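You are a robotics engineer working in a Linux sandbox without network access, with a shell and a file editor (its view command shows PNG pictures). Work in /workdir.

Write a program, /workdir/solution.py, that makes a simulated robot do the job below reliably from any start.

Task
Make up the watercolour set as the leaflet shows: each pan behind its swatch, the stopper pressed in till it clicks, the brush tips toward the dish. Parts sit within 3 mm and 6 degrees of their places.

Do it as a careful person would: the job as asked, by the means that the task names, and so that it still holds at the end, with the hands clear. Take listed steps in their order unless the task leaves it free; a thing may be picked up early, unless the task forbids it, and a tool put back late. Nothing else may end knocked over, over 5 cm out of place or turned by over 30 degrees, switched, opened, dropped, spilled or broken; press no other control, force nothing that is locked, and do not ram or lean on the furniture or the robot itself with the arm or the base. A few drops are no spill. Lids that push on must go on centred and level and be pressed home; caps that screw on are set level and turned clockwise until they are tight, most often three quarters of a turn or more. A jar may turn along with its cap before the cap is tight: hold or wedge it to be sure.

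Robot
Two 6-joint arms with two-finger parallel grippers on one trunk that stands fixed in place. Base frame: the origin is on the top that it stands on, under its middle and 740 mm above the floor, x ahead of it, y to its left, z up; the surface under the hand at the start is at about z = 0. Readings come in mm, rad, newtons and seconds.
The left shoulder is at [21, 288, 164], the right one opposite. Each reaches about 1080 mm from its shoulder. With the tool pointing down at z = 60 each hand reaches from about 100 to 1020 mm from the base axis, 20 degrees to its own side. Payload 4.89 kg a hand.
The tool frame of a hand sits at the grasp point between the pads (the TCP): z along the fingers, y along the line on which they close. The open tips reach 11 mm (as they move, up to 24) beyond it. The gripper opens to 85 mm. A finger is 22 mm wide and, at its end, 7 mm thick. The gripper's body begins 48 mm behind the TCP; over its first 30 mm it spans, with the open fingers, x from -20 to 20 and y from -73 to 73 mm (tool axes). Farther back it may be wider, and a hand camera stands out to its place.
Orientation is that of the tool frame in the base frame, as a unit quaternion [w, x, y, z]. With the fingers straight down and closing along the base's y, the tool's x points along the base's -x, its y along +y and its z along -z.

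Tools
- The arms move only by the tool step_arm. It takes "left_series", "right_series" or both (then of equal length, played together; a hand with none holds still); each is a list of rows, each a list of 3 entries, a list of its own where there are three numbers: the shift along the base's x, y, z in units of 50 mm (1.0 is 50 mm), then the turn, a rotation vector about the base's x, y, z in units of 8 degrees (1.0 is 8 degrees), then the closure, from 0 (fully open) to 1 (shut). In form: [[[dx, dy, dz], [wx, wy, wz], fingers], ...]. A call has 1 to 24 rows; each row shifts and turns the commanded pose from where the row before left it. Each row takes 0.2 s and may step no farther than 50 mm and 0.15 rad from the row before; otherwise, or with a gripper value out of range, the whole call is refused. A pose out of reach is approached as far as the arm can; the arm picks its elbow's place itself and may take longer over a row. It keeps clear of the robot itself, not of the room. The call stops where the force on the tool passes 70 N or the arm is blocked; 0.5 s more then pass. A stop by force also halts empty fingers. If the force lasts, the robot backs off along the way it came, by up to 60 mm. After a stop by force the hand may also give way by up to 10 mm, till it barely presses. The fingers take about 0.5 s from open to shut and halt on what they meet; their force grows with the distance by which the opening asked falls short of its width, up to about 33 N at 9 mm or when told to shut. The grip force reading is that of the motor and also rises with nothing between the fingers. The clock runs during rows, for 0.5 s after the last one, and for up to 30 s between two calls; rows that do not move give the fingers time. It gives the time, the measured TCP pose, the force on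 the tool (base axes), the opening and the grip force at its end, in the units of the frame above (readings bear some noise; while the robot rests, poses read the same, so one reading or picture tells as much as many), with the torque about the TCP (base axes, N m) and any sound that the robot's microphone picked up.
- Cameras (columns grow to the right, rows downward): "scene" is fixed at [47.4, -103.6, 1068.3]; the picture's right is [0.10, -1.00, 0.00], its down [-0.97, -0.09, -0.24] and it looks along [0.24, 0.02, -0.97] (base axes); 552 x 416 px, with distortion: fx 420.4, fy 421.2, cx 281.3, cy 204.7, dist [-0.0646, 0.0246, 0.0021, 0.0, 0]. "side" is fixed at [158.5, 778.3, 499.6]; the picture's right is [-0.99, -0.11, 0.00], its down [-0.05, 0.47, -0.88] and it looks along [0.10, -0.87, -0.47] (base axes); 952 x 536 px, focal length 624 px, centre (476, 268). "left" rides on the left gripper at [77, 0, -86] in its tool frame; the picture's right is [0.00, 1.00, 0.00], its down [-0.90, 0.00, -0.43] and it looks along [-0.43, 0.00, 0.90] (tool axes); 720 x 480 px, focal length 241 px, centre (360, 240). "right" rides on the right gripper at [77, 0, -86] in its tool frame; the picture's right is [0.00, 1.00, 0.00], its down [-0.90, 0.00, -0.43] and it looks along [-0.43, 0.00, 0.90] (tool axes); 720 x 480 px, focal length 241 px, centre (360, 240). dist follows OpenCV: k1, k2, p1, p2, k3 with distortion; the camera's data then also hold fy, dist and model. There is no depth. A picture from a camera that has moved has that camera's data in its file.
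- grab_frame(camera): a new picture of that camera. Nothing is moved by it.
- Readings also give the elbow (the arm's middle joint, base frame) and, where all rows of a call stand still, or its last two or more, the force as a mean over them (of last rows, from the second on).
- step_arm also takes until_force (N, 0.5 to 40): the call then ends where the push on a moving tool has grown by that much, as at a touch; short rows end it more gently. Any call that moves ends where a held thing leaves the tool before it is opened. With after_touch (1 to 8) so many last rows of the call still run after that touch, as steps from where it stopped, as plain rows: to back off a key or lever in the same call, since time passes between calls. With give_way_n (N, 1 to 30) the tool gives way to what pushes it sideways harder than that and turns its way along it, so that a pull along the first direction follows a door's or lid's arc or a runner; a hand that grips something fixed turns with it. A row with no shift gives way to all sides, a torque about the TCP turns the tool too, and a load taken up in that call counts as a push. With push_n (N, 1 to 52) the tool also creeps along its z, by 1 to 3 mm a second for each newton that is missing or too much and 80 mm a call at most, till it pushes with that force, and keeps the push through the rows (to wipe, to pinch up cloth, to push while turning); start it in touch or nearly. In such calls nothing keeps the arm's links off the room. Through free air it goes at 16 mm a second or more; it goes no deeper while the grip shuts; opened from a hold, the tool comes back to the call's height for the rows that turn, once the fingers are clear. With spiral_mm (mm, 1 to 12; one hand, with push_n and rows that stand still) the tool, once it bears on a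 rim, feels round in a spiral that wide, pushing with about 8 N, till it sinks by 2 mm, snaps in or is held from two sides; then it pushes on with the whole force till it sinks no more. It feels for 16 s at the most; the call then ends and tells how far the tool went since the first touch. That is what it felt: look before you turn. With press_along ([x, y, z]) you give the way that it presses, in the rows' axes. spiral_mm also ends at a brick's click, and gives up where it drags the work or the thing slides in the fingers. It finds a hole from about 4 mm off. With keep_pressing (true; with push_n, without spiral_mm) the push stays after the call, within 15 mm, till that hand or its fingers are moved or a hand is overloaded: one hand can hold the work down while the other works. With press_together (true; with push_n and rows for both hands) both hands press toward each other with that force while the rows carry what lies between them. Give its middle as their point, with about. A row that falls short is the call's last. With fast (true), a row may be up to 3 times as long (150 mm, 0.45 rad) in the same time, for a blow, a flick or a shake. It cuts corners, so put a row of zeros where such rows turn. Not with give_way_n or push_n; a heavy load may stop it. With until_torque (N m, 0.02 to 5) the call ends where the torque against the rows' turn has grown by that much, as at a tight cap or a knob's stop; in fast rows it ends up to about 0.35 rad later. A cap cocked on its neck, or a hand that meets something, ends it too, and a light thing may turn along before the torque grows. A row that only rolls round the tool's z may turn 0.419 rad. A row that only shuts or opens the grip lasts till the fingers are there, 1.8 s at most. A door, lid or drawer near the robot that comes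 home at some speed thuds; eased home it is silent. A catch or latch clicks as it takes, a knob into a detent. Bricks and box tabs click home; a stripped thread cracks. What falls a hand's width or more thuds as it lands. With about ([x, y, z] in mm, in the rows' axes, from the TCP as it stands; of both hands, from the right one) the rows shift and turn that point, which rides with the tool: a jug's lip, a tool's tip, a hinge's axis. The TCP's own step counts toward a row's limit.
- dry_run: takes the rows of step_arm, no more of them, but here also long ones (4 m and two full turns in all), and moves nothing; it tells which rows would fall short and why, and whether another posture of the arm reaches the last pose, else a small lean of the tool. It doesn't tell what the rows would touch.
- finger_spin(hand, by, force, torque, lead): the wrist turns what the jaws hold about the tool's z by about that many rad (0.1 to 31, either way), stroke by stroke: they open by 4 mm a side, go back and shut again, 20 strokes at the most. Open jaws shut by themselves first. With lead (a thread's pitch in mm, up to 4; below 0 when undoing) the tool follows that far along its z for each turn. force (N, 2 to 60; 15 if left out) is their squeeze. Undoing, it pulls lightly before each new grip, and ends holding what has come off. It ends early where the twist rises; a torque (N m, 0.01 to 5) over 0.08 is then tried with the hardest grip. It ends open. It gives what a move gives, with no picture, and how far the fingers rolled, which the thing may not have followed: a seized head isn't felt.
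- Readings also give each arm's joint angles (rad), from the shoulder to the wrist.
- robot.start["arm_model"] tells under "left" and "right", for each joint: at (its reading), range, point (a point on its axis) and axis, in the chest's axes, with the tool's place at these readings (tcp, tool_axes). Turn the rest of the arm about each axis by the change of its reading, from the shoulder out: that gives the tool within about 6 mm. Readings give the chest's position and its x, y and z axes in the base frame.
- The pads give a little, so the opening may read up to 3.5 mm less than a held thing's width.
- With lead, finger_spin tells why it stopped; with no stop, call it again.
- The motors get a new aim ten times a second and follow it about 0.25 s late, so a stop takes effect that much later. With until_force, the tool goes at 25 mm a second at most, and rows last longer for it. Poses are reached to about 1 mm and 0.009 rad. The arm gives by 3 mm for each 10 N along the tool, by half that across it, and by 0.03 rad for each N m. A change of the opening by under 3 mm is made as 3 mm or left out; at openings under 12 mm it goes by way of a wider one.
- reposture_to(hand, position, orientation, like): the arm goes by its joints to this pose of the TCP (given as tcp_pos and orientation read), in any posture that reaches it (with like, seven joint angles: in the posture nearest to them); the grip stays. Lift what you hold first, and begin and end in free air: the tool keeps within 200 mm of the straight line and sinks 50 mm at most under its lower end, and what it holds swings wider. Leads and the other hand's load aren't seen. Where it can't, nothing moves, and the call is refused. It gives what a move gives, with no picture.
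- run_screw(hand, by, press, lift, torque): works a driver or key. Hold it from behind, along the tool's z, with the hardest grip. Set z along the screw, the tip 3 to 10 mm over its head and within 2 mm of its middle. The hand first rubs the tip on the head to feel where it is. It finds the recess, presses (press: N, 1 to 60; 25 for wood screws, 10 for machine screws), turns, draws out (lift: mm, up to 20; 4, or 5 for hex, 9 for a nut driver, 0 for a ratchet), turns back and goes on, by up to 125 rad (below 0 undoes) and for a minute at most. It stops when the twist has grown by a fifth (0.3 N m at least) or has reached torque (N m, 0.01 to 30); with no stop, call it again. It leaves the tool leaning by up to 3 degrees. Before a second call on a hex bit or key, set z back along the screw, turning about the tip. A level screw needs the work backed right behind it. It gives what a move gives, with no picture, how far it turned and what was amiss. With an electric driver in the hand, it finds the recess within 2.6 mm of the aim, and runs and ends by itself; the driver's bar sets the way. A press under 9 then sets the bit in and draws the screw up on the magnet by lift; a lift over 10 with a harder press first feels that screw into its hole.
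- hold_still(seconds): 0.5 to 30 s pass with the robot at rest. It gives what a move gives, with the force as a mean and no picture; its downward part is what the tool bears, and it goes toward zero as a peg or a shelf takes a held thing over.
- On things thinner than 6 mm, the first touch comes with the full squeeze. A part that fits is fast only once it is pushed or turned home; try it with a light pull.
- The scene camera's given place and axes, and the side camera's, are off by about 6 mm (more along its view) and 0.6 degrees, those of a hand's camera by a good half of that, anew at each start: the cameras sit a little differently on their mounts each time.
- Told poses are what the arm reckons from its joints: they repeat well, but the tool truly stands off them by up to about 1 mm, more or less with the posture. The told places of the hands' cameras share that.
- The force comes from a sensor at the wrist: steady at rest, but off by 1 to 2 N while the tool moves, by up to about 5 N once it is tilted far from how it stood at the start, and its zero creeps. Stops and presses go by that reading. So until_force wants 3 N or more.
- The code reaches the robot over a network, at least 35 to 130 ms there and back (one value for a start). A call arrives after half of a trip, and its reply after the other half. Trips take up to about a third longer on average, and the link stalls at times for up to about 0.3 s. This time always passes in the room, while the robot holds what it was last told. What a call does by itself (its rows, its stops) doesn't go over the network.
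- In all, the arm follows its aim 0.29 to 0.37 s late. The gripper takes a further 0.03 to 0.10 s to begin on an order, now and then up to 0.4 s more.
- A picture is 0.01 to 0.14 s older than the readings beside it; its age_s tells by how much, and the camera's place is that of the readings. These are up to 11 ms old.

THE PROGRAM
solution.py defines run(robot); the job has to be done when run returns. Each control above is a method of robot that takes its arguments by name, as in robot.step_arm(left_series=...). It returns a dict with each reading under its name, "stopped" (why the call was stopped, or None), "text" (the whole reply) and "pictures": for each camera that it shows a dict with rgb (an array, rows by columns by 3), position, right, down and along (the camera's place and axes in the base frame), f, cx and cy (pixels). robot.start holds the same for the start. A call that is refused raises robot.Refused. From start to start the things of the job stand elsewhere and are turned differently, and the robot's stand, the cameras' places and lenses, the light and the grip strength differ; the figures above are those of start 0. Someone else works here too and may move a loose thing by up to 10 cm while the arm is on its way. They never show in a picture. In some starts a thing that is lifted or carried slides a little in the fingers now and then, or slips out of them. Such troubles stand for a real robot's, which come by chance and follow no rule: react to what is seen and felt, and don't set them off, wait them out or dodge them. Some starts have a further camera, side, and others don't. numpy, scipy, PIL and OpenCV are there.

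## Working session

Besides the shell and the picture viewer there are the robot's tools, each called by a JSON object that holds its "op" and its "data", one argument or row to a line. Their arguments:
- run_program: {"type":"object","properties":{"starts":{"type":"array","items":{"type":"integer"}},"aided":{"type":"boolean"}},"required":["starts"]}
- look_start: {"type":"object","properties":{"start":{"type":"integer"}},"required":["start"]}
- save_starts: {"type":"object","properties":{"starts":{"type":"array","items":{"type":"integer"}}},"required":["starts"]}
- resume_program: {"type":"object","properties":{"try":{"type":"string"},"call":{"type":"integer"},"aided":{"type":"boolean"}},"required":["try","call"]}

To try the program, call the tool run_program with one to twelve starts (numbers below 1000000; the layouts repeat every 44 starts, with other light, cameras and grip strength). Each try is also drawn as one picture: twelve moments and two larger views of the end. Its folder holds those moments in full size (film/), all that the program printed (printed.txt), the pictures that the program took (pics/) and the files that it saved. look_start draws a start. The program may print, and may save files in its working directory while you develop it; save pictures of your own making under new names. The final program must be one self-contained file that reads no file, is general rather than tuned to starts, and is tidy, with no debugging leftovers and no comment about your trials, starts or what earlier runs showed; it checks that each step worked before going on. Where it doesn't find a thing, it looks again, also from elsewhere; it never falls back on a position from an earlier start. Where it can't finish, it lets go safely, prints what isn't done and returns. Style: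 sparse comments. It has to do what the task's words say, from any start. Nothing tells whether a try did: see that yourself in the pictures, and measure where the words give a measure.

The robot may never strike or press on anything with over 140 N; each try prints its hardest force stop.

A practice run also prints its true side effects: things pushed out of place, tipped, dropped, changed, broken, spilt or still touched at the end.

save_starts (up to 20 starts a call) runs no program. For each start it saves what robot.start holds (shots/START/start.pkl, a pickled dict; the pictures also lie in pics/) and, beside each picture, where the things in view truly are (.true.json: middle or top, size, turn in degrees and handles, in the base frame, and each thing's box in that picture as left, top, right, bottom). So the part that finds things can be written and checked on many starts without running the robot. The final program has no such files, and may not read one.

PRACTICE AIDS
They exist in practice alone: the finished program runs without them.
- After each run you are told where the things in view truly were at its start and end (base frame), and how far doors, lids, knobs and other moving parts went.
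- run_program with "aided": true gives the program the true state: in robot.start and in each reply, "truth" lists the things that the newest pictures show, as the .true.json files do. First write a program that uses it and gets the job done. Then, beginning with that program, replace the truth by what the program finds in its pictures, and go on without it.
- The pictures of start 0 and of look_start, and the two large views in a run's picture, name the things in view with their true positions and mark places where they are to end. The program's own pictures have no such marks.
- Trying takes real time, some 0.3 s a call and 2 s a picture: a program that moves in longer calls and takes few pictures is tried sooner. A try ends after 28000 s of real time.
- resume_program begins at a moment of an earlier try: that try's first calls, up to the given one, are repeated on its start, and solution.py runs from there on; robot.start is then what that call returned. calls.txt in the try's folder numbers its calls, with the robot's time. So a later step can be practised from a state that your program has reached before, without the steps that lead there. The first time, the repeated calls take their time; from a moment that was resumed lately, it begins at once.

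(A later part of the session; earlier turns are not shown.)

View /workdir/v/a.png

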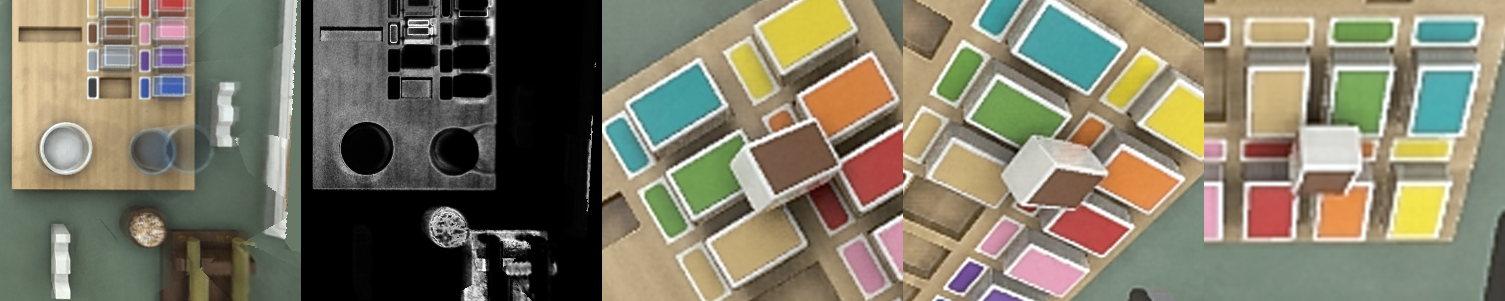

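```bash
cd /workdir && ls && wc -l src/* && cat build.py && cat src/a_base.py src/b_view.py
```

```text
ba0.pkl
build.py
cal.pkl
col.pkl
dev.py
dryS.pkl
ed.py
exp1.py
exp2.py
exp3.py
exp3b.py
explib.py
geo.py
mont.py
off.py
old_view.py
pics
rp.py
runs
shots
show.py
solution.py
src
src_014
src_015
src_017
st.py
start0
t1.py
t2.py
t3.py
t4.py
t5.py
t6.py
t7.py
t8.py
t9.py
t_ba.py
t_col.py
t_dim.py
t_leaf.py
t_mask.py
t_mast.py
tr.sh
u1.py
u10.py
u11.py
u12.py
u13.py
u14.py
u15.py
u16.py
u17.py
u18.py
u19.py
u2.py
u20.py
u21.py
u22.py
u23.py
u24.py
u25.py
u26.py
u27.py
u28.py
u29.py
u3.py
u30.py
u31.py
u4.py
u5.py
u6.py
u7.py
u8.py
u9.py
v
x1.py
x2.py
x3.py
x4.py
x5.py
xdbg.py
xdrop.py
  116 src/a_base.py
  189 src/b_view.py
   81 src/c_kin.py
  178 src/d_edges.py
  297 src/e_find.py
  212 src/f_room.py
  113 src/g_arm.py
  258 src/h_eyes.py
  399 src/i_job.py
 1843 total
import glob,sys,re
src=''.join(open(f).read().rstrip('\n')+'\n\n\n' for f in sorted(glob.glob('/workdir/src/*.py')))
if len(sys.argv)==1: src=re.sub(r'^ *dbg\(.*\n','',src,flags=re.M)
for f in sys.argv[1:]: src+=open(f).read().rstrip('\n')+'\n\n\n'
open('/workdir/solution.py','w').write(src.rstrip('\n')+'\n')
"""Make up the watercolour set in the order of its leaflet.

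Lengths are in mm and angles in rad, in the robot's base frame. The tray and each part have a frame of
their own, with its origin under the middle; parts are gripped across their y axis.
"""
import copy
import itertools
import math
from collections import Counter
from contextlib import suppress
from dataclasses import dataclass, field

import cv2
import numpy as np
from scipy.optimize import linear_sum_assignment
from scipy.spatial.distance import cdist
from scipy.spatial.transform import Rotation

PI = math.pi
UP = np.array([0.0, 0.0, 1.0])
HANDS = ('left', 'right')

# The tray: x runs from the yellow swatch toward the pot, y from the brushes toward the back row.
TRAY_SIZE = (256, 182, 18)
TRAY_TOP, FLOOR = 18.0, 12.0
WELLS = [(-107.9 + 27 * i, y) for y in (63.9, 11.9) for i in range(6)]
SWATCH_OFFSET = -22.75
SLOTS = [(-87.8, -52.9), (-25.9, -52.9)]
POT_RECESS, DISH_RECESS = (88.0, 48.0), (88.0, -40.0)
NOTCHES = [(-35.0, -38.0), (-35.0, -68.0)]
NOTCH_FLOOR, STAND_FLOOR, PLUG = FLOOR + 18, 18.0, 8.0
LEAFLET_WIDTH, LEAFLET_HEIGHT, LEAFLET_SLOPE = 418, 268, math.radians(59)

FAR_WALL, RIGHT_WALL = 640.0, -520.0
ON_TABLE = np.array([4, 4, 0.01, 1e-4, 1e-4, 0.1])
ANYHOW = np.array([4, 4, 5, 0.2, 0.2, 0.1])

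CAMERA_AT = np.array([77.0, 0.0, -86.0])
CAMERA_TILT = math.radians(25.5)


def rot(v):
    return cv2.Rodrigues(np.asarray(v, float))[0]


def rotvec(R):
    return Rotation.from_matrix(R).as_rotvec()


def rz(a):
    return rot([0, 0, a])


def norm(v):
    return np.linalg.norm(v, axis=-1)


def unit(v):
    v = np.asarray(v, float)
    return v / np.maximum(norm(v), 1e-9)[..., None]


def wrap(a, period=2 * PI):
    return (a + period / 2) % period - period / 2


def corners(xs, ys, zs):
    return np.array(list(itertools.product(xs, ys, zs)), float)


@dataclass
class Pose:
    p: np.ndarray
    R: np.ndarray = field(default_factory=lambda: np.eye(3))

    def __post_init__(self):
        self.p = np.array(self.p, float)

    def __call__(self, points):
        return np.asarray(points, float) @ self.R.T + self.p

    def __matmul__(self, other):
        return Pose(self(other.p), self.R @ other.R)

    def inv(self):
        return Pose(-self.p @ self.R, self.R.T)

    def shifted(self, d):
        return Pose(self.p + d, self.R)

    def at_height(self, z):
        return Pose([self.p[0], self.p[1], z], self.R)

    @property
    def yaw(self):
        return math.atan2(self.R[1, 0] - self.R[0, 1], self.R[0, 0] + self.R[1, 1])

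    @property
    def tilt(self):
        return math.acos(min(1.0, max(-1.0, self.R[2, 2])))


def flat(x, y, z=0.0, yaw=0.0):
    return Pose([x, y, z], rz(yaw))


def pointing_down(yaw=0.0, lean=0.0):
    """Tool axes. At yaw 0 the camera is on the robot's side; a lean above 0 lowers it."""
    return rz(yaw) @ rot([0, -lean, 0]) @ np.diag([-1.0, 1.0, -1.0])


def tip_reach(opening):
    """How far the finger tips stand beyond the TCP."""
    return math.sqrt(57.15 ** 2 - (opening / 2 - 5) ** 2) - 32.9


TABLE_COLOUR = np.array([0.86, 1.0, 0.88], np.float32)


def hand_outline(opening):
    """Convex pieces, in the tool frame, that cover the gripper as its own camera sees it."""
    t, h = tip_reach(opening) - 3, opening / 2
    pieces = [corners((-20, 20), (-40, 40), (-50, -84))]
    for s in (1, -1):
        end = corners((-11, 11), (s * h, s * (h + 7)), (t,))
        root = corners((-11, 11), (s * h, s * (h + 14)), (t - 38,))
        knuckle = corners((-18, 18), (s * (h - 1), s * (h + 19)), (t - 46,))
        elbow = corners((-14, 14), (s * (h + 20), s * (h + 33)), (t - 53,))
        foot = corners((-18, 18), (s * 4, s * (62 + 0.3 * h)), (-75,))
        pieces += [np.r_[end, root], np.r_[root, knuckle], np.r_[knuckle, elbow, foot]]
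    return pieces


class View:
    """A hand camera's picture, in colours that make the table's green 1 and white neutral."""

    def __init__(self, picture, hand, mount, opening, links, gain=None, leaflet=None):
        rgb = np.asarray(picture['rgb'], np.float32)
        self.hand, self.opening, self.links, self.leaflet = hand, opening, links, leaflet
        self.size = np.array(rgb.shape[1::-1])
        self.f = np.array([picture['f'], picture.get('fy', picture['f'])], float)
        self.c = np.array([picture['cx'], picture['cy']], float)
        if np.any(picture.get('dist', 0)):
            K = np.array([[self.f[0], 0, self.c[0]], [0, self.f[1], self.c[1]], [0, 0, 1]])
            rgb = cv2.undistort(rgb, K, np.asarray(picture['dist'], float))
        axes = np.array([picture['right'], picture['down'], picture['along']], float)
        self.told = Pose(picture['position'], Rotation.from_matrix(axes.T).as_matrix())
        c, s = math.cos(CAMERA_TILT), math.sin(CAMERA_TILT)
        self.tool = self.told @ Pose(CAMERA_AT, np.array([[0, -c, -s], [1, 0, 0], [0, -s, c]])).inv()
        self.gain = self.table_gain(rgb, gain)
        self.img = np.maximum(rgb, 4) * self.gain
        self.set_mount(mount)

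    @staticmethod
    def table_gain(rgb, earlier):
        px = cv2.blur(rgb, (5, 5))[::4, ::4].reshape(-1, 3) + 1
        px = px[px[:, 1] > 35]
        if earlier is None:
            green = px[px[:, 1] ** 2 > 1.2 * px[:, 0] * px[:, 2]]
            green = green[green[:, 0] < 1.08 * green[:, 1]]
            return TABLE_COLOUR / np.median(green if len(green) > 200 else px, 0)
        n = px * earlier / TABLE_COLOUR
        green = n[(np.abs(np.log(n[:, ::2] / n[:, 1:2])) < 0.06).all(1), 1]
        return earlier / np.float32(np.median(green)) if len(green) > 1500 else earlier

    def set_mount(self, mount):
        self.mount, self.camera = mount, self.told @ Pose(mount[:3], rot(mount[3:]))
        self.C = self.camera.p
        self._depth = None

    def local(self, points):
        return (np.asarray(points, float) - self.C) @ self.camera.R

    def project(self, points):
        q = self.local(points)
        return q[..., :2] / np.maximum(q[..., 2:], 1e-2) * self.f + self.c

    def ray(self, uv):
        q = (np.asarray(uv, float) - self.c) / self.f
        return unit(np.concatenate([q, np.ones_like(q[..., :1])], -1) @ self.camera.R.T)

    def sample(self, uv):
        grid = np.clip(uv, -9, 9999).astype(np.float32).reshape(len(uv), -1, 2)
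        out = cv2.remap(self.img, grid, None, cv2.INTER_LINEAR, borderMode=cv2.BORDER_REPLICATE)
        return out.reshape(uv.shape[:-1] + (3,))

    @property
    def depth(self):
        """How far each pixel sees before the robot or the leaflet is in the way."""
        if self._depth is None:
            w, h = map(int, self.size)
            rays = self.ray(np.stack(np.meshgrid(np.arange(3, w, 6), np.arange(3, h, 6)), -1))
            to = self.links[:, :3] - self.C
            along = rays @ to.T
            half = along ** 2 - norm(to) ** 2 + (self.links[:, 3] + 3) ** 2
            depth = np.where((half > 0) & (along > 0), along - np.sqrt(np.abs(half)), 2000).min(-1)
            if self.leaflet is not None:
                origin, rays = self.leaflet.inv()(self.C), rays @ self.leaflet.R
                normal = np.array([-math.sin(LEAFLET_SLOPE), 0, math.cos(LEAFLET_SLOPE)])
                t = (3 - origin @ normal) / np.minimum(rays @ normal, -1e-3)
                hit = origin + t[..., None] * rays
                on = (np.abs(hit[..., 1]) < LEAFLET_WIDTH / 2 + 4) & (hit[..., 2] < LEAFLET_HEIGHT + 8) & (t > 0)
                depth = np.where(on, np.minimum(t, depth), depth)
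            depth = cv2.resize(depth.astype(np.float32), (w, h), interpolation=cv2.INTER_NEAREST)
            self._depth = depth = cv2.erode(depth, np.ones((5, 5), np.uint8))
            depth[:3] = depth[-3:] = depth[:, :3] = depth[:, -3:] = 0
            for piece in hand_outline(self.opening):
                self.hide(self.tool(piece))
        return self._depth

    def hide(self, points):
        hull = cv2.convexHull(np.clip(self.project(points), -4000, 4000).round().astype(np.int32))
        cv2.fillConvexPoly(self.depth, hull, 0)
        cv2.polylines(self.depth, [hull], True, 0, 4)

    def without(self, solids):
        """A copy in which some convex solids count as hidden."""
        depth, view = self.depth.copy(), copy.copy(self)
        view._depth = depth
        for solid in solids:
            if self.local(solid)[:, 2].min() > 20:
                view.hide(solid)
        return view

    def sees(self, points):
        x, y = np.clip(self.project(points), 0, self.size - 1).round().astype(int).T
        return (self.depth[y, x] > norm(points - self.C)) & (self.local(points)[:, 2] > 20)


class TopView:
    """Pictures fused on a level plane, with the colour measures that tell the parts apart."""

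    def __init__(self, views, window, z, res):
        x0, y0, x1, y1 = window
        self.origin, self.res, self.z = np.array([x0, y0], float), res, z
        size = (int((x1 - x0) / res) + 1, int((y1 - y0) / res) + 1)
        total, weight = np.zeros(size[::-1] + (3,), np.float32), np.zeros(size[::-1], np.float32)
        xs, ys = (x0 + res * np.arange(size[0]))[None], (y0 + res * np.arange(size[1]))[:, None]
        for v in views:
            K = np.array([[v.f[0], 0, v.c[0]], [0, v.f[1], v.c[1]], [0, 0, 1]])
            plane = v.camera.R.T @ np.c_[[res, 0, 0], [0, res, 0], np.array([x0, y0, z]) - v.C]
            ahead = plane[2, 0] * (xs - x0) / res + plane[2, 1] * (ys - y0) / res + plane[2, 2] > 5
            far = np.sqrt((xs - v.C[0]) ** 2 + (ys - v.C[1]) ** 2 + (z - v.C[2]) ** 2).astype(np.float32)
            depth = cv2.warpPerspective(v.depth, K @ plane, size, flags=cv2.WARP_INVERSE_MAP | cv2.INTER_NEAREST)
            w = (ahead & (depth > far)) * (300 / far) ** 6
            rgb = cv2.warpPerspective(v.img, K @ plane, size, flags=cv2.WARP_INVERSE_MAP | cv2.INTER_LINEAR)
            total += rgb * w[..., None]
            weight += w
        self.seen = (weight > 2e-3).astype(np.float32)
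        self.rgb = np.where(self.seen[..., None] > 0, total / np.maximum(weight, 1e-9)[..., None], TABLE_COLOUR)
        r, g, b = cv2.split(np.log(self.rgb))
        self.white = np.minimum(np.minimum(r, g), b)
        self.light, self.red, self.blue = g, r - g, b - g

    def at(self, img, points):
        xy = ((np.asarray(points)[..., :2] - self.origin) / self.res).astype(np.float32)
        return cv2.remap(img.astype(np.float32), xy.reshape(1, -1, 2), None, cv2.INTER_LINEAR).reshape(xy.shape[:-1])

    def like(self, red, blue, width):
        return np.exp(-0.5 * ((self.red - red) ** 2 + (self.blue - blue) ** 2) / width ** 2).astype(np.float32)

    @property
    def table(self):
        return self.like(*np.log(TABLE_COLOUR[::2]), 0.07) * self.seen

    def ring(self, img, inner, outer):
        n = int(outer / self.res) + 1
        r = np.hypot(*np.mgrid[-n:n + 1, -n:n + 1]) * self.res
        kernel = (np.clip((outer - r) / self.res + 0.5, 0, 1) * np.clip((r - inner) / self.res + 0.5, 0, 1))
        return cv2.filter2D(img, -1, (kernel / kernel.sum()).astype(np.float32))

    def sweep(self, score, maps, yaws):
        """The best of score(box) over the yaws; box(i, x, y, w, h) is map i's mean over a turned box."""
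        h, w = self.seen.shape
        best, best_yaw = np.full((h, w), -9, np.float32), np.zeros((h, w), np.float32)
        for yaw in yaws:
            c, s = abs(math.cos(yaw)), abs(math.sin(yaw))
            size = (int(w * c + h * s) + 2, int(w * s + h * c) + 2)
            M = cv2.getRotationMatrix2D((w / 2, h / 2), math.degrees(yaw), 1)
            M[:, 2] += (size[0] - w) / 2, (size[1] - h) / 2
            turned = [cv2.warpAffine(m, M, size) for m in maps]
            means = {}

            def box(i, x, y, bw, bh):
                if (i, bw, bh) not in means:
                    means[i, bw, bh] = cv2.blur(turned[i], tuple(int(d / self.res) // 2 * 2 + 1 for d in (bw, bh)))
                shift = np.array([[1, 0, -x / self.res], [0, 1, -y / self.res]])
                return cv2.warpAffine(means[i, bw, bh], shift, size)

            found = cv2.warpAffine(score(box), M, (w, h), flags=cv2.WARP_INVERSE_MAP | cv2.INTER_LINEAR)
            best_yaw[found > best] = yaw
            np.maximum(best, found, out=best)
        return best, best_yaw

    def peaks(self, score, yaw, least, apart, count):
        score, found = score.copy(), []
        for _ in range(count):
            _, top, _, at = cv2.minMaxLoc(score)
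            if top < least:
                break
            found.append((top, *(self.origin + self.res * np.array(at)), 0.0 if yaw is None else float(yaw[at[::-1]])))
            cv2.circle(score, at, int(apart / self.res), -9, -1)
        return found
```

```bash
cd /workdir && cat src/c_kin.py src/d_edges.py
```

```text
MAST = np.array([(0, 0, 0, 55), (0, 0, 25, 54), (0, 0, 55, 42)]
                + [(x, y, 90, 14) for x in range(-100, 61, 16) for y in (-14, 14)]
                + [(-0.38 * h, 0, 100 + h, 26) for h in range(20, 800, 30)] + [(20, -70, 1075, 130)], float)


def hand_spheres(opening):
    """Spheres (x, y, z, radius) that cover the fingers, the gripper's body and its camera, in the tool frame."""
    t, h = tip_reach(opening), opening / 2
    spheres = [(0, 0, -95, 41), (0, 0, -125, 41), (82, 0, -96, 30), (52, 0, -116, 20)]
    for s in (1, -1):
        spheres += [(x, s * (h + 3.5), t - z, 4) for x in (-8, 0, 8) for z in (4, 11, 19)]
        spheres += [(x, s * (h + y), t - z, r) for x in (-5, 5)
                    for y, z, r in ((8, 11, 4), (9.5, 18, 4.5), (7, 28, 7), (9, 42, 13), (16, 58, 16))]
        spheres += [(0, s * 14, -70, 23), (0, s * (h / 2 + 26), -72, 22)]
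    return np.array(spheres, float)


def carry(pose, spheres):
    return np.c_[pose(spheres[:, :3]), spheres[:, 3]]


def gap(a, b):
    return (cdist(a[:, :3], b[:, :3]) - a[:, 3:] - b[:, 3]).min()


class Chain:
    """One arm's joints, from the model that the robot gives."""
    RODS = [(74, 2), (62, 3), (62, 4), (52, 10), (62, 4), (42, 11), (43, 5), (43, 4), (43, 4)]
    SHOULDER, WRIST = slice(0, 13), slice(34, None)

    def __init__(self, model, chest, chest_axes):
        self.keep = keep = [i for i, a in enumerate(model['axis']) if np.linalg.norm(a) > 0.5]
        B = np.asarray(chest_axes, float)
        self.q0 = np.asarray(model['at'], float)[keep]
        self.range = np.asarray(model['range'], float)[keep]
        self.point = np.asarray(model['point'], float)[keep] @ B + chest
        self.axis = unit(np.asarray(model['axis'], float)[keep] @ B)
        self.tcp = np.asarray(model['tcp'], float) @ B + chest
        self.tool = Rotation.from_matrix((np.asarray(model['tool_axes'], float) @ B).T).as_matrix()
        self.rod, self.share, self.radius = map(np.array, zip(*[
            (i, k / (n - 1), r) for i, (r, n) in enumerate(self.RODS) for k in range(n)]))

    def forward(self, q):
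        R, t = np.eye(3), np.zeros(3)
        points, axes = np.empty((6, 3)), np.empty((6, 3))
        for i in range(6):
            points[i], axes[i] = R @ self.point[i] + t, R @ self.axis[i]
            R = R @ rot(self.axis[i] * (q[i] - self.q0[i]))
            t = points[i] - R @ self.point[i]
        return Pose(R @ self.tcp + t, R @ self.tool), points, axes

    def links(self, q):
        """Spheres that cover the arm from its foot to the flange."""
        _, points, axes = self.forward(q)
        foot, shoulder, elbow, wrist1, wrist2, flange = points
        knee = wrist2 + (flange - wrist2) @ axes[4] * axes[4]
        out, across, back, up = unit([shoulder - foot, wrist2 - wrist1, wrist2 - knee, knee - flange])
        a, b = np.array([(foot * [1, 1, 0.05], foot * [1, 1, 0.3]), (foot * [1, 1, 0.55], foot + 15 * UP),
                         (foot, shoulder + 12 * out), (shoulder, elbow + 131 * out), (elbow + 143 * out, elbow),
                         (elbow, wrist1), (wrist1 - 14 * across, wrist2), (wrist2 + 14 * back, knee),
                         (knee + 14 * up, flange)])[self.rod].transpose(1, 0, 2)
        return np.c_[a + self.share[:, None] * (b - a), self.radius]

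    def inverse(self, pose):
        """The joint angles for a tool pose in the arm's starting posture, or None if it is out of reach."""
        q = self.q0.copy()
        now, then = pose([0, 0, -242]) - self.point[0], self.tcp - 242 * self.tool[:, 2] - self.point[0]
        swing = wrap(math.atan2(now[1], now[0]) - math.atan2(then[1], then[0]))
        q[0] += swing * self.axis[0, 2]
        q[5] += wrap(Pose(pose.p, pose.R @ self.tool.T).yaw - swing) * self.axis[5, 2]
        for _ in range(16):
            tool, points, axes = self.forward(q)
            err = np.r_[pose.p - tool.p, 200 * cv2.Rodrigues(pose.R @ tool.R.T)[0].ravel()]
            if np.abs(err).max() < 0.5:
                q[5] = wrap(q[5])
                inside = (q > self.range[:, 0] + 0.06).all() and (q < self.range[:, 1] - 0.06).all()
                return q if inside and q[2] > 0.3 and 0.35 < q[4] * np.sign(self.q0[4]) < 2.8 else None
            J = np.r_[np.cross(axes, tool.p - points).T, 200 * axes.T]
            dq = np.linalg.solve(J.T @ J + 20 * np.eye(6), J.T @ err)
            q += dq / max(1, np.abs(dq).max() / 0.5)
        return None
BLUE, LIGHT, RED = np.array([(0.1, 0.2, 0.7), (0.35, 0.45, 0.2), (0.5, -0.5, 0.0)])
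ANY = np.zeros(3)


def edge_line(a, b, out, rise, step=2.0):
    """Rows of point, direction, outward normal, and the colour mix that rises outward."""
    a, b = np.array(a, float), np.array(b, float)
    n = max(2, int(norm(b - a) / step) + 1)
    return np.c_[np.linspace(a, b, n), np.tile(np.r_[unit(b - a), out, rise], (n, 1))]


def edge_box(x, y, z, w, h, rise, step=2.0, trim=2.0):
    rows = []
    for s in (1, -1):
        ex, ey = x + s * w / 2, y + s * h / 2
        rows.append(edge_line((ex, y - h / 2 + trim, z), (ex, y + h / 2 - trim, z), (s, 0, 0), rise, step))
        rows.append(edge_line((x - w / 2 + trim, ey, z), (x + w / 2 - trim, ey, z), (0, s, 0), rise, step))
    return np.concatenate(rows)


def edge_circle(x, y, z, r, rise, n=48):
    a = np.arange(n) * 2 * PI / n
    out = np.c_[np.cos(a), np.sin(a), np.zeros(n)]
    return np.c_[[x, y, z] + r * out, np.cross(UP, out), out, np.tile(rise, (n, 1))]


def edge_silhouette(view, pose, solid):
    """The outline of a convex solid as this view sees it."""
    eye = pose.inv()(view.C)
    hull = solid[cv2.convexHull(view.project(pose(solid)).astype(np.float32), returnPoints=False).ravel()]
    rows = []
    for a, b in zip(hull, np.roll(hull, -1, 0)):
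        out = unit(np.cross(b - a, a - eye))
        n = max(1, round(norm(b - a) / 2.5))
        points = a + (np.arange(n)[:, None] + 0.5) / n * (b - a)
        rows.append(np.c_[points, np.tile(np.r_[unit(b - a), out * np.sign(out @ (a - solid.mean(0))), ANY], (n, 1))])
    return np.concatenate(rows)


def cylinder(r, z0, z1):
    return np.concatenate([edge_circle(0, 0, z, r, ANY, 40)[:, :3] for z in (z0, z1)])


def tray_outline():
    return edge_box(0, 0, TRAY_TOP, *TRAY_SIZE[:2], (-1, 0, 0), 6, 5)


def tray_edges():
    rows = [tray_outline()]
    for x, y in WELLS:
        rows.append(edge_box(x, y, TRAY_TOP, 21.1, 32.2, (0.6, 0.4, 0), 5, 4))
        rows.append(edge_box(x + 0.1, y + SWATCH_OFFSET, TRAY_TOP + 0.4, 19.0, 8.2, BLUE, 3, 2.5))
    rows += [edge_box(x, y, TRAY_TOP, 15.0, 62.9, (0.6, 0.4, 0), 4, 3) for x, y in SLOTS]
    rows.append(edge_circle(*POT_RECESS, TRAY_TOP, 20.7, (0.6, 0.4, 0), 32))
    rows.append(edge_circle(*DISH_RECESS, TRAY_TOP, 24.7, (0.6, 0.4, 0), 32))
    return np.concatenate(rows)


@dataclass
class Matches:
    view: View
    points: np.ndarray
    pixels: np.ndarray
    normals: np.ndarray
    sought: int

    def linearise(self, pose):
        """Misses in pixels, their slope by the points' places in the camera's frame, and those places."""
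        q = self.view.local(pose(self.points))
        miss = ((q[:, :2] / q[:, 2:] * self.view.f + self.view.c - self.pixels) * self.normals).sum(1)
        g = self.normals * self.view.f / q[:, 2:]
        return miss, np.c_[g, -(g * q[:, :2]).sum(1) / q[:, 2]], q

    def agreeing(self, pose):
        """How many points lie on their edges, allowing for the glare that widens bright things."""
        miss = self.linearise(pose)[0]
        return max(int((np.abs(miss - glare) < 0.9).sum()) for glare in (-0.4, 0, 0.4))


def hue_first(step):
    """The colour mix that shows up a step between two colours, with its hue counting for more than a shadow."""
    level = step.mean(1, keepdims=True)
    return (level + 8 * (step - level)) / np.maximum(np.hypot(2.4 * level, 4 * norm(step - level)[:, None]), 1e-6)


def match_edges(view, edges, pose, reach, least=0.05):
    """Looks for each edge point across its edge, up to reach pixels from where the pose puts it."""
    P = pose(edges[:, :3])
    seen = view.sees(P)
    edges, P = edges[seen], P[seen]
    uv = view.project(P)
    if not len(P):
        return Matches(view, P, uv, uv, 0)
    along = unit(view.project(P + 0.1 * edges[:, 3:6] @ pose.R.T) - uv)
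    across = along[:, ::-1] * [-1, 1]
    outward = ((view.project(P + 0.1 * edges[:, 6:9] @ pose.R.T) - uv) * across).sum(1)
    across *= np.where(outward < 0, -1, 1)[:, None]
    s = np.arange(-reach - 1, reach + 1.01, 0.5)
    line = uv[:, None] + s[None, :, None] * across[:, None]
    profile = sum(view.sample(line + k * along[:, None]) for k in (-1.2, 0, 1.2)) / 3
    step = profile[:, -3:].mean(1) - profile[:, :3].mean(1)
    mix = np.where(edges[:, 9:].any(1, keepdims=True), edges[:, 9:], hue_first(step))
    profile = (profile * mix[:, None]).sum(2)
    slope = profile[:, 2:] - profile[:, :-2]
    a, b, c = slope[:, :-2], slope[:, 1:-1], slope[:, 2:]
    s = s[2:-2]
    strength = np.where((b >= a) & (b >= c), b, -1)
    i = (strength * (1 - 0.5 * (s / reach) ** 2)).argmax(1)
    a, b, c, strength = (m[np.arange(len(i)), i] for m in (a, b, c, strength))
    offset = s[i] + 0.25 * (a - c) / np.minimum(a - 2 * b + c, -1e-6)
    ok = strength > least
    return Matches(view, edges[ok, :3], (uv + offset[:, None] * across)[ok], across[ok], len(edges))


def robust(miss, scale):
    return 1 / (1 + (miss / scale) ** 2) ** 2


@dataclass
class Fit:
    pose: Pose
    support: float
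    count: int
    spread: np.ndarray


def fit_pose(views, edges_of, start, leeway, reaches, axes=np.eye(3), pivot=(0, 0, 0), least=0.05):
    """Refines a pose on edges. leeway: how far it may well be off, in shifts and turns on the given axes."""
    pose, prior = start, np.diag(1 / np.asarray(leeway, float) ** 2)
    H, matches = prior, []
    for reach in reaches:
        matches = [match_edges(v, edges_of(v, pose), pose, reach, least) for v in views]
        for scale in (reach, max(0.8, reach / 2), max(0.8, reach / 4)):
            centre = pose(pivot)
            away = np.r_[(centre - start(pivot)) @ axes, rotvec(pose.R @ start.R.T) @ axes]
            H, b = prior.copy(), prior @ away
            for m in matches:
                miss, g, _ = m.linearise(pose)
                g = g @ m.view.camera.R.T
                J = np.c_[g @ axes, np.cross(pose(m.points) - centre, g) @ axes]
                w = robust(miss, scale) / max(0.7, scale / 2) ** 2
                H += J.T @ (J * w[:, None])
                b += J.T @ (w * miss)
            step = -np.linalg.solve(H, b)
            turn = rot(axes @ step[3:])
            pose = Pose(centre + axes @ step[:3] + turn @ (pose.p - centre), turn @ pose.R)
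    count = sum(m.agreeing(pose) for m in matches)
    sought = sum(m.sought for m in matches)
    return Fit(pose, count / max(sought, 1), count, np.sqrt(np.diag(np.linalg.inv(H))))


def calibrate(views, tray, mounts):
    """Finds how each camera truly sits on its hand, along with the tray's pose, from views of the tray."""
    outline, edges = tray_outline(), tray_edges()
    mounts = {h: m.copy() for h, m in mounts.items()}
    prior = np.r_[np.full(3, 1e-6), np.tile(1 / np.array([4, 4, 4, 0.007, 0.007, 0.007]) ** 2, 2)]
    for turn, reach in enumerate((14, 10, 6, 4, 3, 2, 2)):
        matches = [match_edges(v, outline if turn < 3 else edges, tray, reach) for v in views]
        for scale in (reach, max(1, reach / 2), max(1, reach / 4)):
            H, b = np.diag(prior), prior * np.r_[0, 0, 0, mounts['left'], mounts['right']]
            for m in matches:
                miss, g, q = m.linearise(tray)
                world = g @ m.view.camera.R.T
                J = np.zeros((len(miss), 15))
                J[:, :3] = np.c_[world[:, :2], np.cross(tray(m.points) - tray.p, world)[:, 2]]
                k = 3 + 6 * HANDS.index(m.view.hand)
                J[:, k:k + 6] = -np.c_[g, np.cross(q, g)]
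                w = robust(miss, scale) / 9
                H += J.T @ (J * w[:, None])
                b += J.T @ (w * miss)
            step = -np.linalg.solve(H, b)
            tray = flat(tray.p[0] + step[0], tray.p[1] + step[1], 0, tray.yaw + step[2])
            mounts = {h: mounts[h] + step[3 + 6 * i:9 + 6 * i] for i, h in enumerate(HANDS)}
            for v in views:
                v.set_mount(mounts[v.hand])
    return tray, mounts
```

```bash
cd /workdir && cat src/e_find.py
```

```text
def mean_colour(views, points):
    total, weight = np.zeros(3), 1e-12
    for v in views:
        w = v.sees(points) * (200 / norm(points - v.C)) ** 6
        total, weight = total + w @ np.log(v.sample(v.project(points))), weight + w.sum()
    return total / weight


def colour_gap(a, b):
    """How unlike two paints are; brightness counts for less than hue, and dark channels for less than bright ones."""
    d = 2 * (np.logaddexp(a, 0) - np.logaddexp(b, 0))
    level = d.mean(-1, keepdims=True)
    return np.hypot(norm(d - level), 0.35 * level[..., 0])


def swatch_colours(views, tray):
    return np.array([mean_colour(views, tray(corners((x - 5, x, x + 5), y + SWATCH_OFFSET + np.array([-1, 1]),
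                                                     (TRAY_TOP,)))) for x, y in WELLS])


def find_tray(views):
    top = TopView(views, (0, -480, 720, 480), TRAY_TOP, 5)
    wood = top.like(0.16, -0.32, 0.09)
    w, h, _ = TRAY_SIZE
    score, yaw = top.sweep(lambda box: 2 * box(0, 0, 0, w, h) - 1.5 * box(0, 0, 0, w + 40, h + 40), [wood],
                           np.radians(np.arange(0, 180, 4)))
    for _, x, y, yaw in top.peaks(score, yaw, 0.25, 100, 1):
        bare = corners(range(50, 125, 8), (-78, -4, 4, 78), (0,))
        both = [flat(x, y, 0, yaw), flat(x, y, 0, yaw + PI)]
        swatches = np.array([(u, v + SWATCH_OFFSET, 0) for u, v in WELLS])
        return max(both, key=lambda t: top.at(wood, t(bare)).mean() - top.at(wood, t(swatches)).mean())
    return None


def find_leaflet(views):
    """The pose of the middle of the leaflet's lower edge, with x pointing behind it."""
    top = TopView(views, (250, -520, 720, 520), 4, 3)
    paper, w = top.like(0, -0.02, 0.06) * (top.light > 0.1), LEAFLET_WIDTH

    def score(box):
        ends = np.maximum(*[box(0, 8, s * (w / 2 + 20), 9, 20) for s in (1, -1)])
        return box(0, 8, 0, 9, w) - box(0, -10, 0, 9, w) - 0.3 * ends

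    for _, x, y, yaw in top.peaks(*top.sweep(score, [paper], np.radians(np.arange(-40, 41, 1.5))), 0.3, 100, 1):
        run = np.array([1 / math.tan(LEAFLET_SLOPE), 0, 1])
        left, right = np.array([0, w / 2, 6]), np.array([0, -w / 2, 6])
        edges = np.r_[edge_line(left, right, (-1, 0, 0), -BLUE, 8),
                      edge_line(left, left + 150 * run, (0, 1, 0), -BLUE, 8),
                      edge_line(right, right + 150 * run, (0, -1, 0), -BLUE, 8)]
        return fit_pose(views, lambda v, p: edges, flat(x, y, 0, yaw), ON_TABLE * 5, (14, 8, 4)).pose
    return None


def find_bounds(views):
    """How far the table top is seen to go, ahead and to the right."""
    top = TopView(views, (100, -760, 860, 400), 0, 4)
    table = top.table > 0.4
    rows = np.nonzero(table[:, :100].mean(1) > 0.3)[0]
    right = top.origin[1] + top.res * rows.min() if len(rows) else RIGHT_WALL
    columns = np.nonzero(table[int((right + 20 - top.origin[1]) / top.res):].mean(0) > 0.12)[0]
    return top.origin[0] + top.res * columns.max() if len(columns) else FAR_WALL, right


def style(leans, along=(0,), up=0.0):
    return [(math.radians(lean), np.array([x, 0, up])) for lean in leans for x in along]


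class Kind:
    """What a sort of part looks like and how it is held.

    period: the turn after which it looks the same (0 if round). seen_at, res, least: the height, grain and least
    score of the top view in which it is sought. grip: where the finger tips go. turns: the ways round to grip it.
    styles: batches of the tool's lean and the grip's offset, in the order in which they are tried. sway: how far
    it is likely to swing in the grip. entry: how deep it goes into its place. needs: what it rests on there.
    """
    period, turns, entry, sway = 0, np.arange(24) * PI / 12, 6.0, 0.003
    paint, needs, leeway, frame = np.zeros((1, 3)), None, ANYHOW, flat(0, 0)
    styles = [style([0, -12, 12]), style([-24, 22]), style([0, -12], up=3.8), style([-36]), style([-48])]

    def __init__(self):
        self.upright = self
        rolls = {0: (0,), PI: (0, PI / 2), 2 * PI: ()}[self.period]
        self.fallen = [Fallen(self, PI / 2, roll) for roll in rolls] + [Fallen(self, PI, roll) for roll in rolls[:1]]

    def tint(self, top):
        return np.clip((top.white - 0.2) / 0.25, 0, 1)

    def spot(self, views, window, z, count):
        top = TopView(views, window, z + self.seen_at, self.res)
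        return [flat(x, y, z, yaw) for _, x, y, yaw in top.peaks(*self.score(top), self.least, 14, count)]

    def fit(self, views, pose, colour, leeway=ON_TABLE, reaches=(4, 3, 2), axes=np.eye(3)):
        return fit_pose(views, lambda v, p: self.edges(v, p, colour), pose, leeway, reaches, axes, self.grip)

    def shows_top(self, views, pose, colour):
        """Above 0 where the views bear out that the part's top is where a pose has it, below 0 where they deny it."""
        top = pose(self.size[2] * UP)
        facing = [v for v in views if v.sees(top[None])[0] and unit(v.C - top) @ pose.R[:, 2] > 0.2]
        return self.fit(facing, pose, colour, ANYHOW / 10, (2, 2)).support - 0.7 if facing else 0.0

    def width(self, turn):
        return self.size[int(abs(math.cos(turn)) > 0.5)]

    def hold(self, turn, lean, offset):
        """The tool's pose in the part's frame."""
        R, (x, _, z) = pointing_down(turn, lean), self.grip + offset
        low = z + 11 * abs(math.sin(lean))
        middle = min((low + self.size[2]) / 2, low + 8)
        ahead = (middle - low) / math.cos(lean) - tip_reach(self.width(turn))
        return Pose([x, 0, middle] + R[:, 2] * ahead, R)

    def ways_round(self, pose):
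        turns = {0: np.arange(12) * PI / 6, PI: (0, PI), 2 * PI: (0,)}[self.period]
        return [pose @ flat(0, 0, 0, turn) for turn in turns]

    def landings(self, goal, turn, lean):
        """The poses in which a grip may set the part down at a goal."""
        return self.ways_round(goal)

    def hull(self):
        x, y, z = self.size / 2
        return corners((-x, x), (-y, y), (0, 2 * z)) if self.period else cylinder(x, 0, 2 * z)

    def spheres(self):
        x, y, z = self.size / 2
        if not self.period:
            return np.c_[cylinder(x - 3, 3, 2 * z - 3)[::4], np.full(20, 3)]
        points = corners(*[np.linspace(3 - h, h - 3, 2 + int(h / 10)) for h in (x, y)], (3, 2 * z - 3))
        return np.c_[points, np.full(len(points), 3)]


class Fallen(Kind):
    """A part upside down, or on its side with its top toward x. It is righted by quarter turns of the hand."""
    res, least = 1.5, 0.35
    styles = [style([-50, 40, -56, 34]), style([0, -12, 12]), style([-24, 22, 0], up=4)]

    def __init__(self, upright, pitch, roll):
        R = rot([0, pitch, 0]) @ rz(roll)
        self.upright, self.size = upright, np.abs(R @ upright.size)
        self.grip, self.seen_at = self.size[2] / 2 * UP, self.size[2] - 0.15 * self.size[2] * (not upright.period)
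        self.frame = Pose(self.grip - R[:, 2] * upright.size[2] / 2, R)
        self.period = upright.period if pitch == PI else 2 * PI
        self.turns = upright.turns if pitch == PI else (0, PI, PI / 2, -PI / 2)

    def hull(self):
        return self.frame(self.upright.hull())

    def spheres(self):
        return carry(self.frame, self.upright.spheres())

    def edges(self, view, pose, colour):
        return edge_silhouette(view, pose, self.hull())

    def score(self, top):
        w, h, _ = self.size * (1 if self.period else 0.9)

        def patch(box):
            around = [box(0, s * (w / 2 + 5), 0, 4, h) for s in (1, -1)]
            around += [box(0, 0, s * (h / 2 + 5), w, 4) for s in (1, -1)]
            return box(0, 0, 0, w - 2, h - 2) - np.mean(around, 0)

        return top.sweep(patch, [self.upright.tint(top)], np.radians(np.arange(0, 180, 10)))

    def hold(self, turn, lean, offset):
        R, slant = pointing_down(turn, lean), 0.95 if abs(lean) > 0.5 else abs(lean)
        room = min(self.size[2], self.width(turn + PI / 2)) if abs(lean) > 0.5 else self.size[2]
        depth = min(6, (room / 2 - 2 - 11 * math.sin(slant)) / math.cos(slant)) - offset[2]
        return Pose(self.grip + R[:, 2] * (depth - tip_reach(self.width(turn))), R)

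    def landings(self, goal, turn, lean):
        R = np.eye(3)
        if abs(lean) > 0.5:
            R = rot(rz(turn)[:, 1] * math.copysign(PI / 2, lean))
            if (R @ self.frame.R)[2, 2] < self.frame.R[2, 2] + 0.5:
                return []
        tipped = Pose(-R @ self.grip * (1, 1, 0) - (self.hull() @ R[2]).min() * UP, R)
        return [goal @ flat(0, 0, 0, yaw) @ tipped for yaw in np.arange(8) * PI / 4]


class Pan(Kind):
    size, period = np.array([20, 31, 15.0]), PI
    grip, turns = (0, 0, 6.8), (0, PI, PI / 2, -PI / 2)
    seen_at, res, least = 15, 1.0, 0.15
    paint = corners((-4, 0, 4), (-9, -3, 3, 9), (15,))

    def edges(self, view, pose, colour):
        mix = np.maximum(2 - np.exp(colour), 0.05)
        return edge_box(0, 0, 15.3, 16.4, 27.4, mix / mix.sum(), 1.5)

    def score(self, top):
        def rim(box):
            sides = [box(0, 9.1 * s, 0, 1, 25) - np.maximum(box(0, 5.5 * s, 0, 1, 21), box(0, 13 * s, 0, 1, 25))
                     for s in (1, -1)]
            sides += [box(0, 0, 14.6 * s, 15, 1) - np.maximum(box(0, 0, 11 * s, 11, 1), box(0, 0, 18.5 * s, 15, 1))
                      for s in (1, -1)]
            sides = np.minimum(sides, 0.4)
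            return sides.mean(0) + sides.min(0)

        return top.sweep(rim, [top.white], np.radians(np.arange(0, 180, 7.5)))


class Rest(Kind):
    size, period = np.array([14, 62, 24.0]), PI
    grip, turns, sway = (0, 0, 8.5), (PI / 2, -PI / 2, 0, PI), 0.03
    seen_at, res, least = 22, 1.5, 0.15

    def edges(self, view, pose, colour):
        flats = [(-30, -24.5, 24), (-18.5, -11.5, 18), (-5.5, 5.5, 24), (11.5, 18.5, 18), (24.5, 30, 24)]
        rows = [edge_line((7 * s, a, z), (7 * s, b, z), (s, 0, 0), -BLUE, 1.5) for a, b, z in flats for s in (1, -1)]
        return np.concatenate(rows + [edge_line((-5, 31 * s, 24), (5, 31 * s, 24), (0, s, 0), -BLUE, 1.2)
                                      for s in (1, -1)])

    def score(self, top):
        def bar(box):
            inside = np.minimum.reduce([box(0, 0, y, 9, 17) for y in (-20, 0, 20)])
            around = [box(0, 13 * s, 0, 4, 56) for s in (1, -1)] + [box(0, 0, 37 * s, 10, 4) for s in (1, -1)]
            return inside - 0.5 * np.mean(around, 0) - 0.5 * np.max(around, 0)

        return top.sweep(bar, [np.clip(top.white, -0.15, 0.6)], np.radians(np.arange(0, 180, 6)))


class Dish(Kind):
    size, grip = np.array([48, 48, 18.0]), (0, 0, 7.5)
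    seen_at, res, least = 18, 1.0, 0.15

    def edges(self, view, pose, colour):
        return np.r_[edge_circle(0, 0, 18, 24, -BLUE, 60), edge_circle(0, 0, 18, 21, LIGHT, 40)]

    def score(self, top):
        white = np.clip(top.white, -0.15, 0.6)
        neutral = top.ring(top.like(0, 0, 0.06), 0, 22)
        return (top.ring(white, 21, 24) - top.ring(white, 26, 30)) * neutral, None


class Pot(Kind):
    size, grip = np.array([40, 40, 42.0]), (0, 0, 18.0)
    seen_at, res, least = 42, 1.0, 0.2

    def edges(self, view, pose, colour):
        return np.r_[edge_circle(0, 0, 42, 20, -BLUE), edge_circle(0, 0, 42, 17, LIGHT)]

    def tint(self, top):
        return top.like(-0.27, 0.14, 0.13)

    def score(self, top):
        rim = top.ring(top.light, 17, 20) - top.ring(top.light, 11, 15.5)
        return top.ring(self.tint(top), 0, 20) * (0.4 + np.clip(rim, 0, 1)), None


class Stopper(Kind):
    size, grip, entry = np.array([40, 40, 20.0]), (0, 0, 8.5), PLUG
    seen_at, res, least, needs = 20, 1.5, 0.4, Pot
    head = np.r_[cylinder(20.5, 8, 19), cylinder(19.5, 19, 20)]

    def edges(self, view, pose, colour):
        return edge_silhouette(view, pose, self.head)

    def hull(self):
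        return np.r_[cylinder(17, 0, 8), cylinder(20.3, 8, 20)]

    def tint(self, top):
        return top.like(0.2, -0.17, 0.09)

    def score(self, top):
        brown = self.tint(top)
        return top.ring(brown, 0, 19) - top.ring(brown, 23, 31), None


class Brush(Kind):
    size, period = np.array([154, 12, 12.0]), 2 * PI
    grip, turns, sway = (-22, 0, -4.0), (0, PI), 0.03
    styles = [style([0, -12, 12]), style([-24, 22]), style([0, -12], up=5.5), style([-36]),
              style([0, -12], (-15, 15, 30, -30, 45, -44, 58), 5.5), style([-24, 22], (-30, 0, 30, 58), 5.5)]
    seen_at, res, least, needs, leeway = 9, 1.5, 0.45, Rest, ANYHOW * (1, 1, 1, 0.001, 1, 1)
    handle = np.r_[cylinder(6, -75.5, 27.5), cylinder(4.5, -77, -76)][:, [2, 0, 1]] + [0, 0, 6]

    def edges(self, view, pose, colour):
        rows = edge_silhouette(view, pose, self.handle)
        arcs = [edge_circle(0, 0, x, 6.6, -RED, 28) for x in (27.5, 45)]
        for arc, s in zip(arcs, (-1, 1)):
            arc[:, 6:9] = 0, 0, s
            arc[:, :9] = arc[:, [2, 0, 1, 5, 3, 4, 8, 6, 7]]
        arcs = np.concatenate(arcs)
        arcs = arcs[unit(arcs[:, 1:3]) @ unit((pose.inv()(view.C) - [0, 0, 6])[1:]) > 0.4]
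        arcs[:, 2] += 6
        return np.r_[rows[rows[:, 0] < 24], arcs]

    def score(self, top):
        def stick(box):
            flanks = np.maximum(box(0, -25, 13, 90, 4), box(0, -25, -13, 90, 4))
            return 0.5 * (box(0, -25, 0, 100, 7) - flanks + box(1, 36, 0, 15, 7))

        return top.sweep(stick, [top.like(0.05, -0.43, 0.1), np.clip(top.red - 0.4, 0, 0.8) / 0.8],
                         np.radians(np.arange(0, 360, 5)))


KINDS = PAN, REST, DISH, POT, STOPPER, BRUSH = Pan(), Rest(), Dish(), Pot(), Stopper(), Brush()
```

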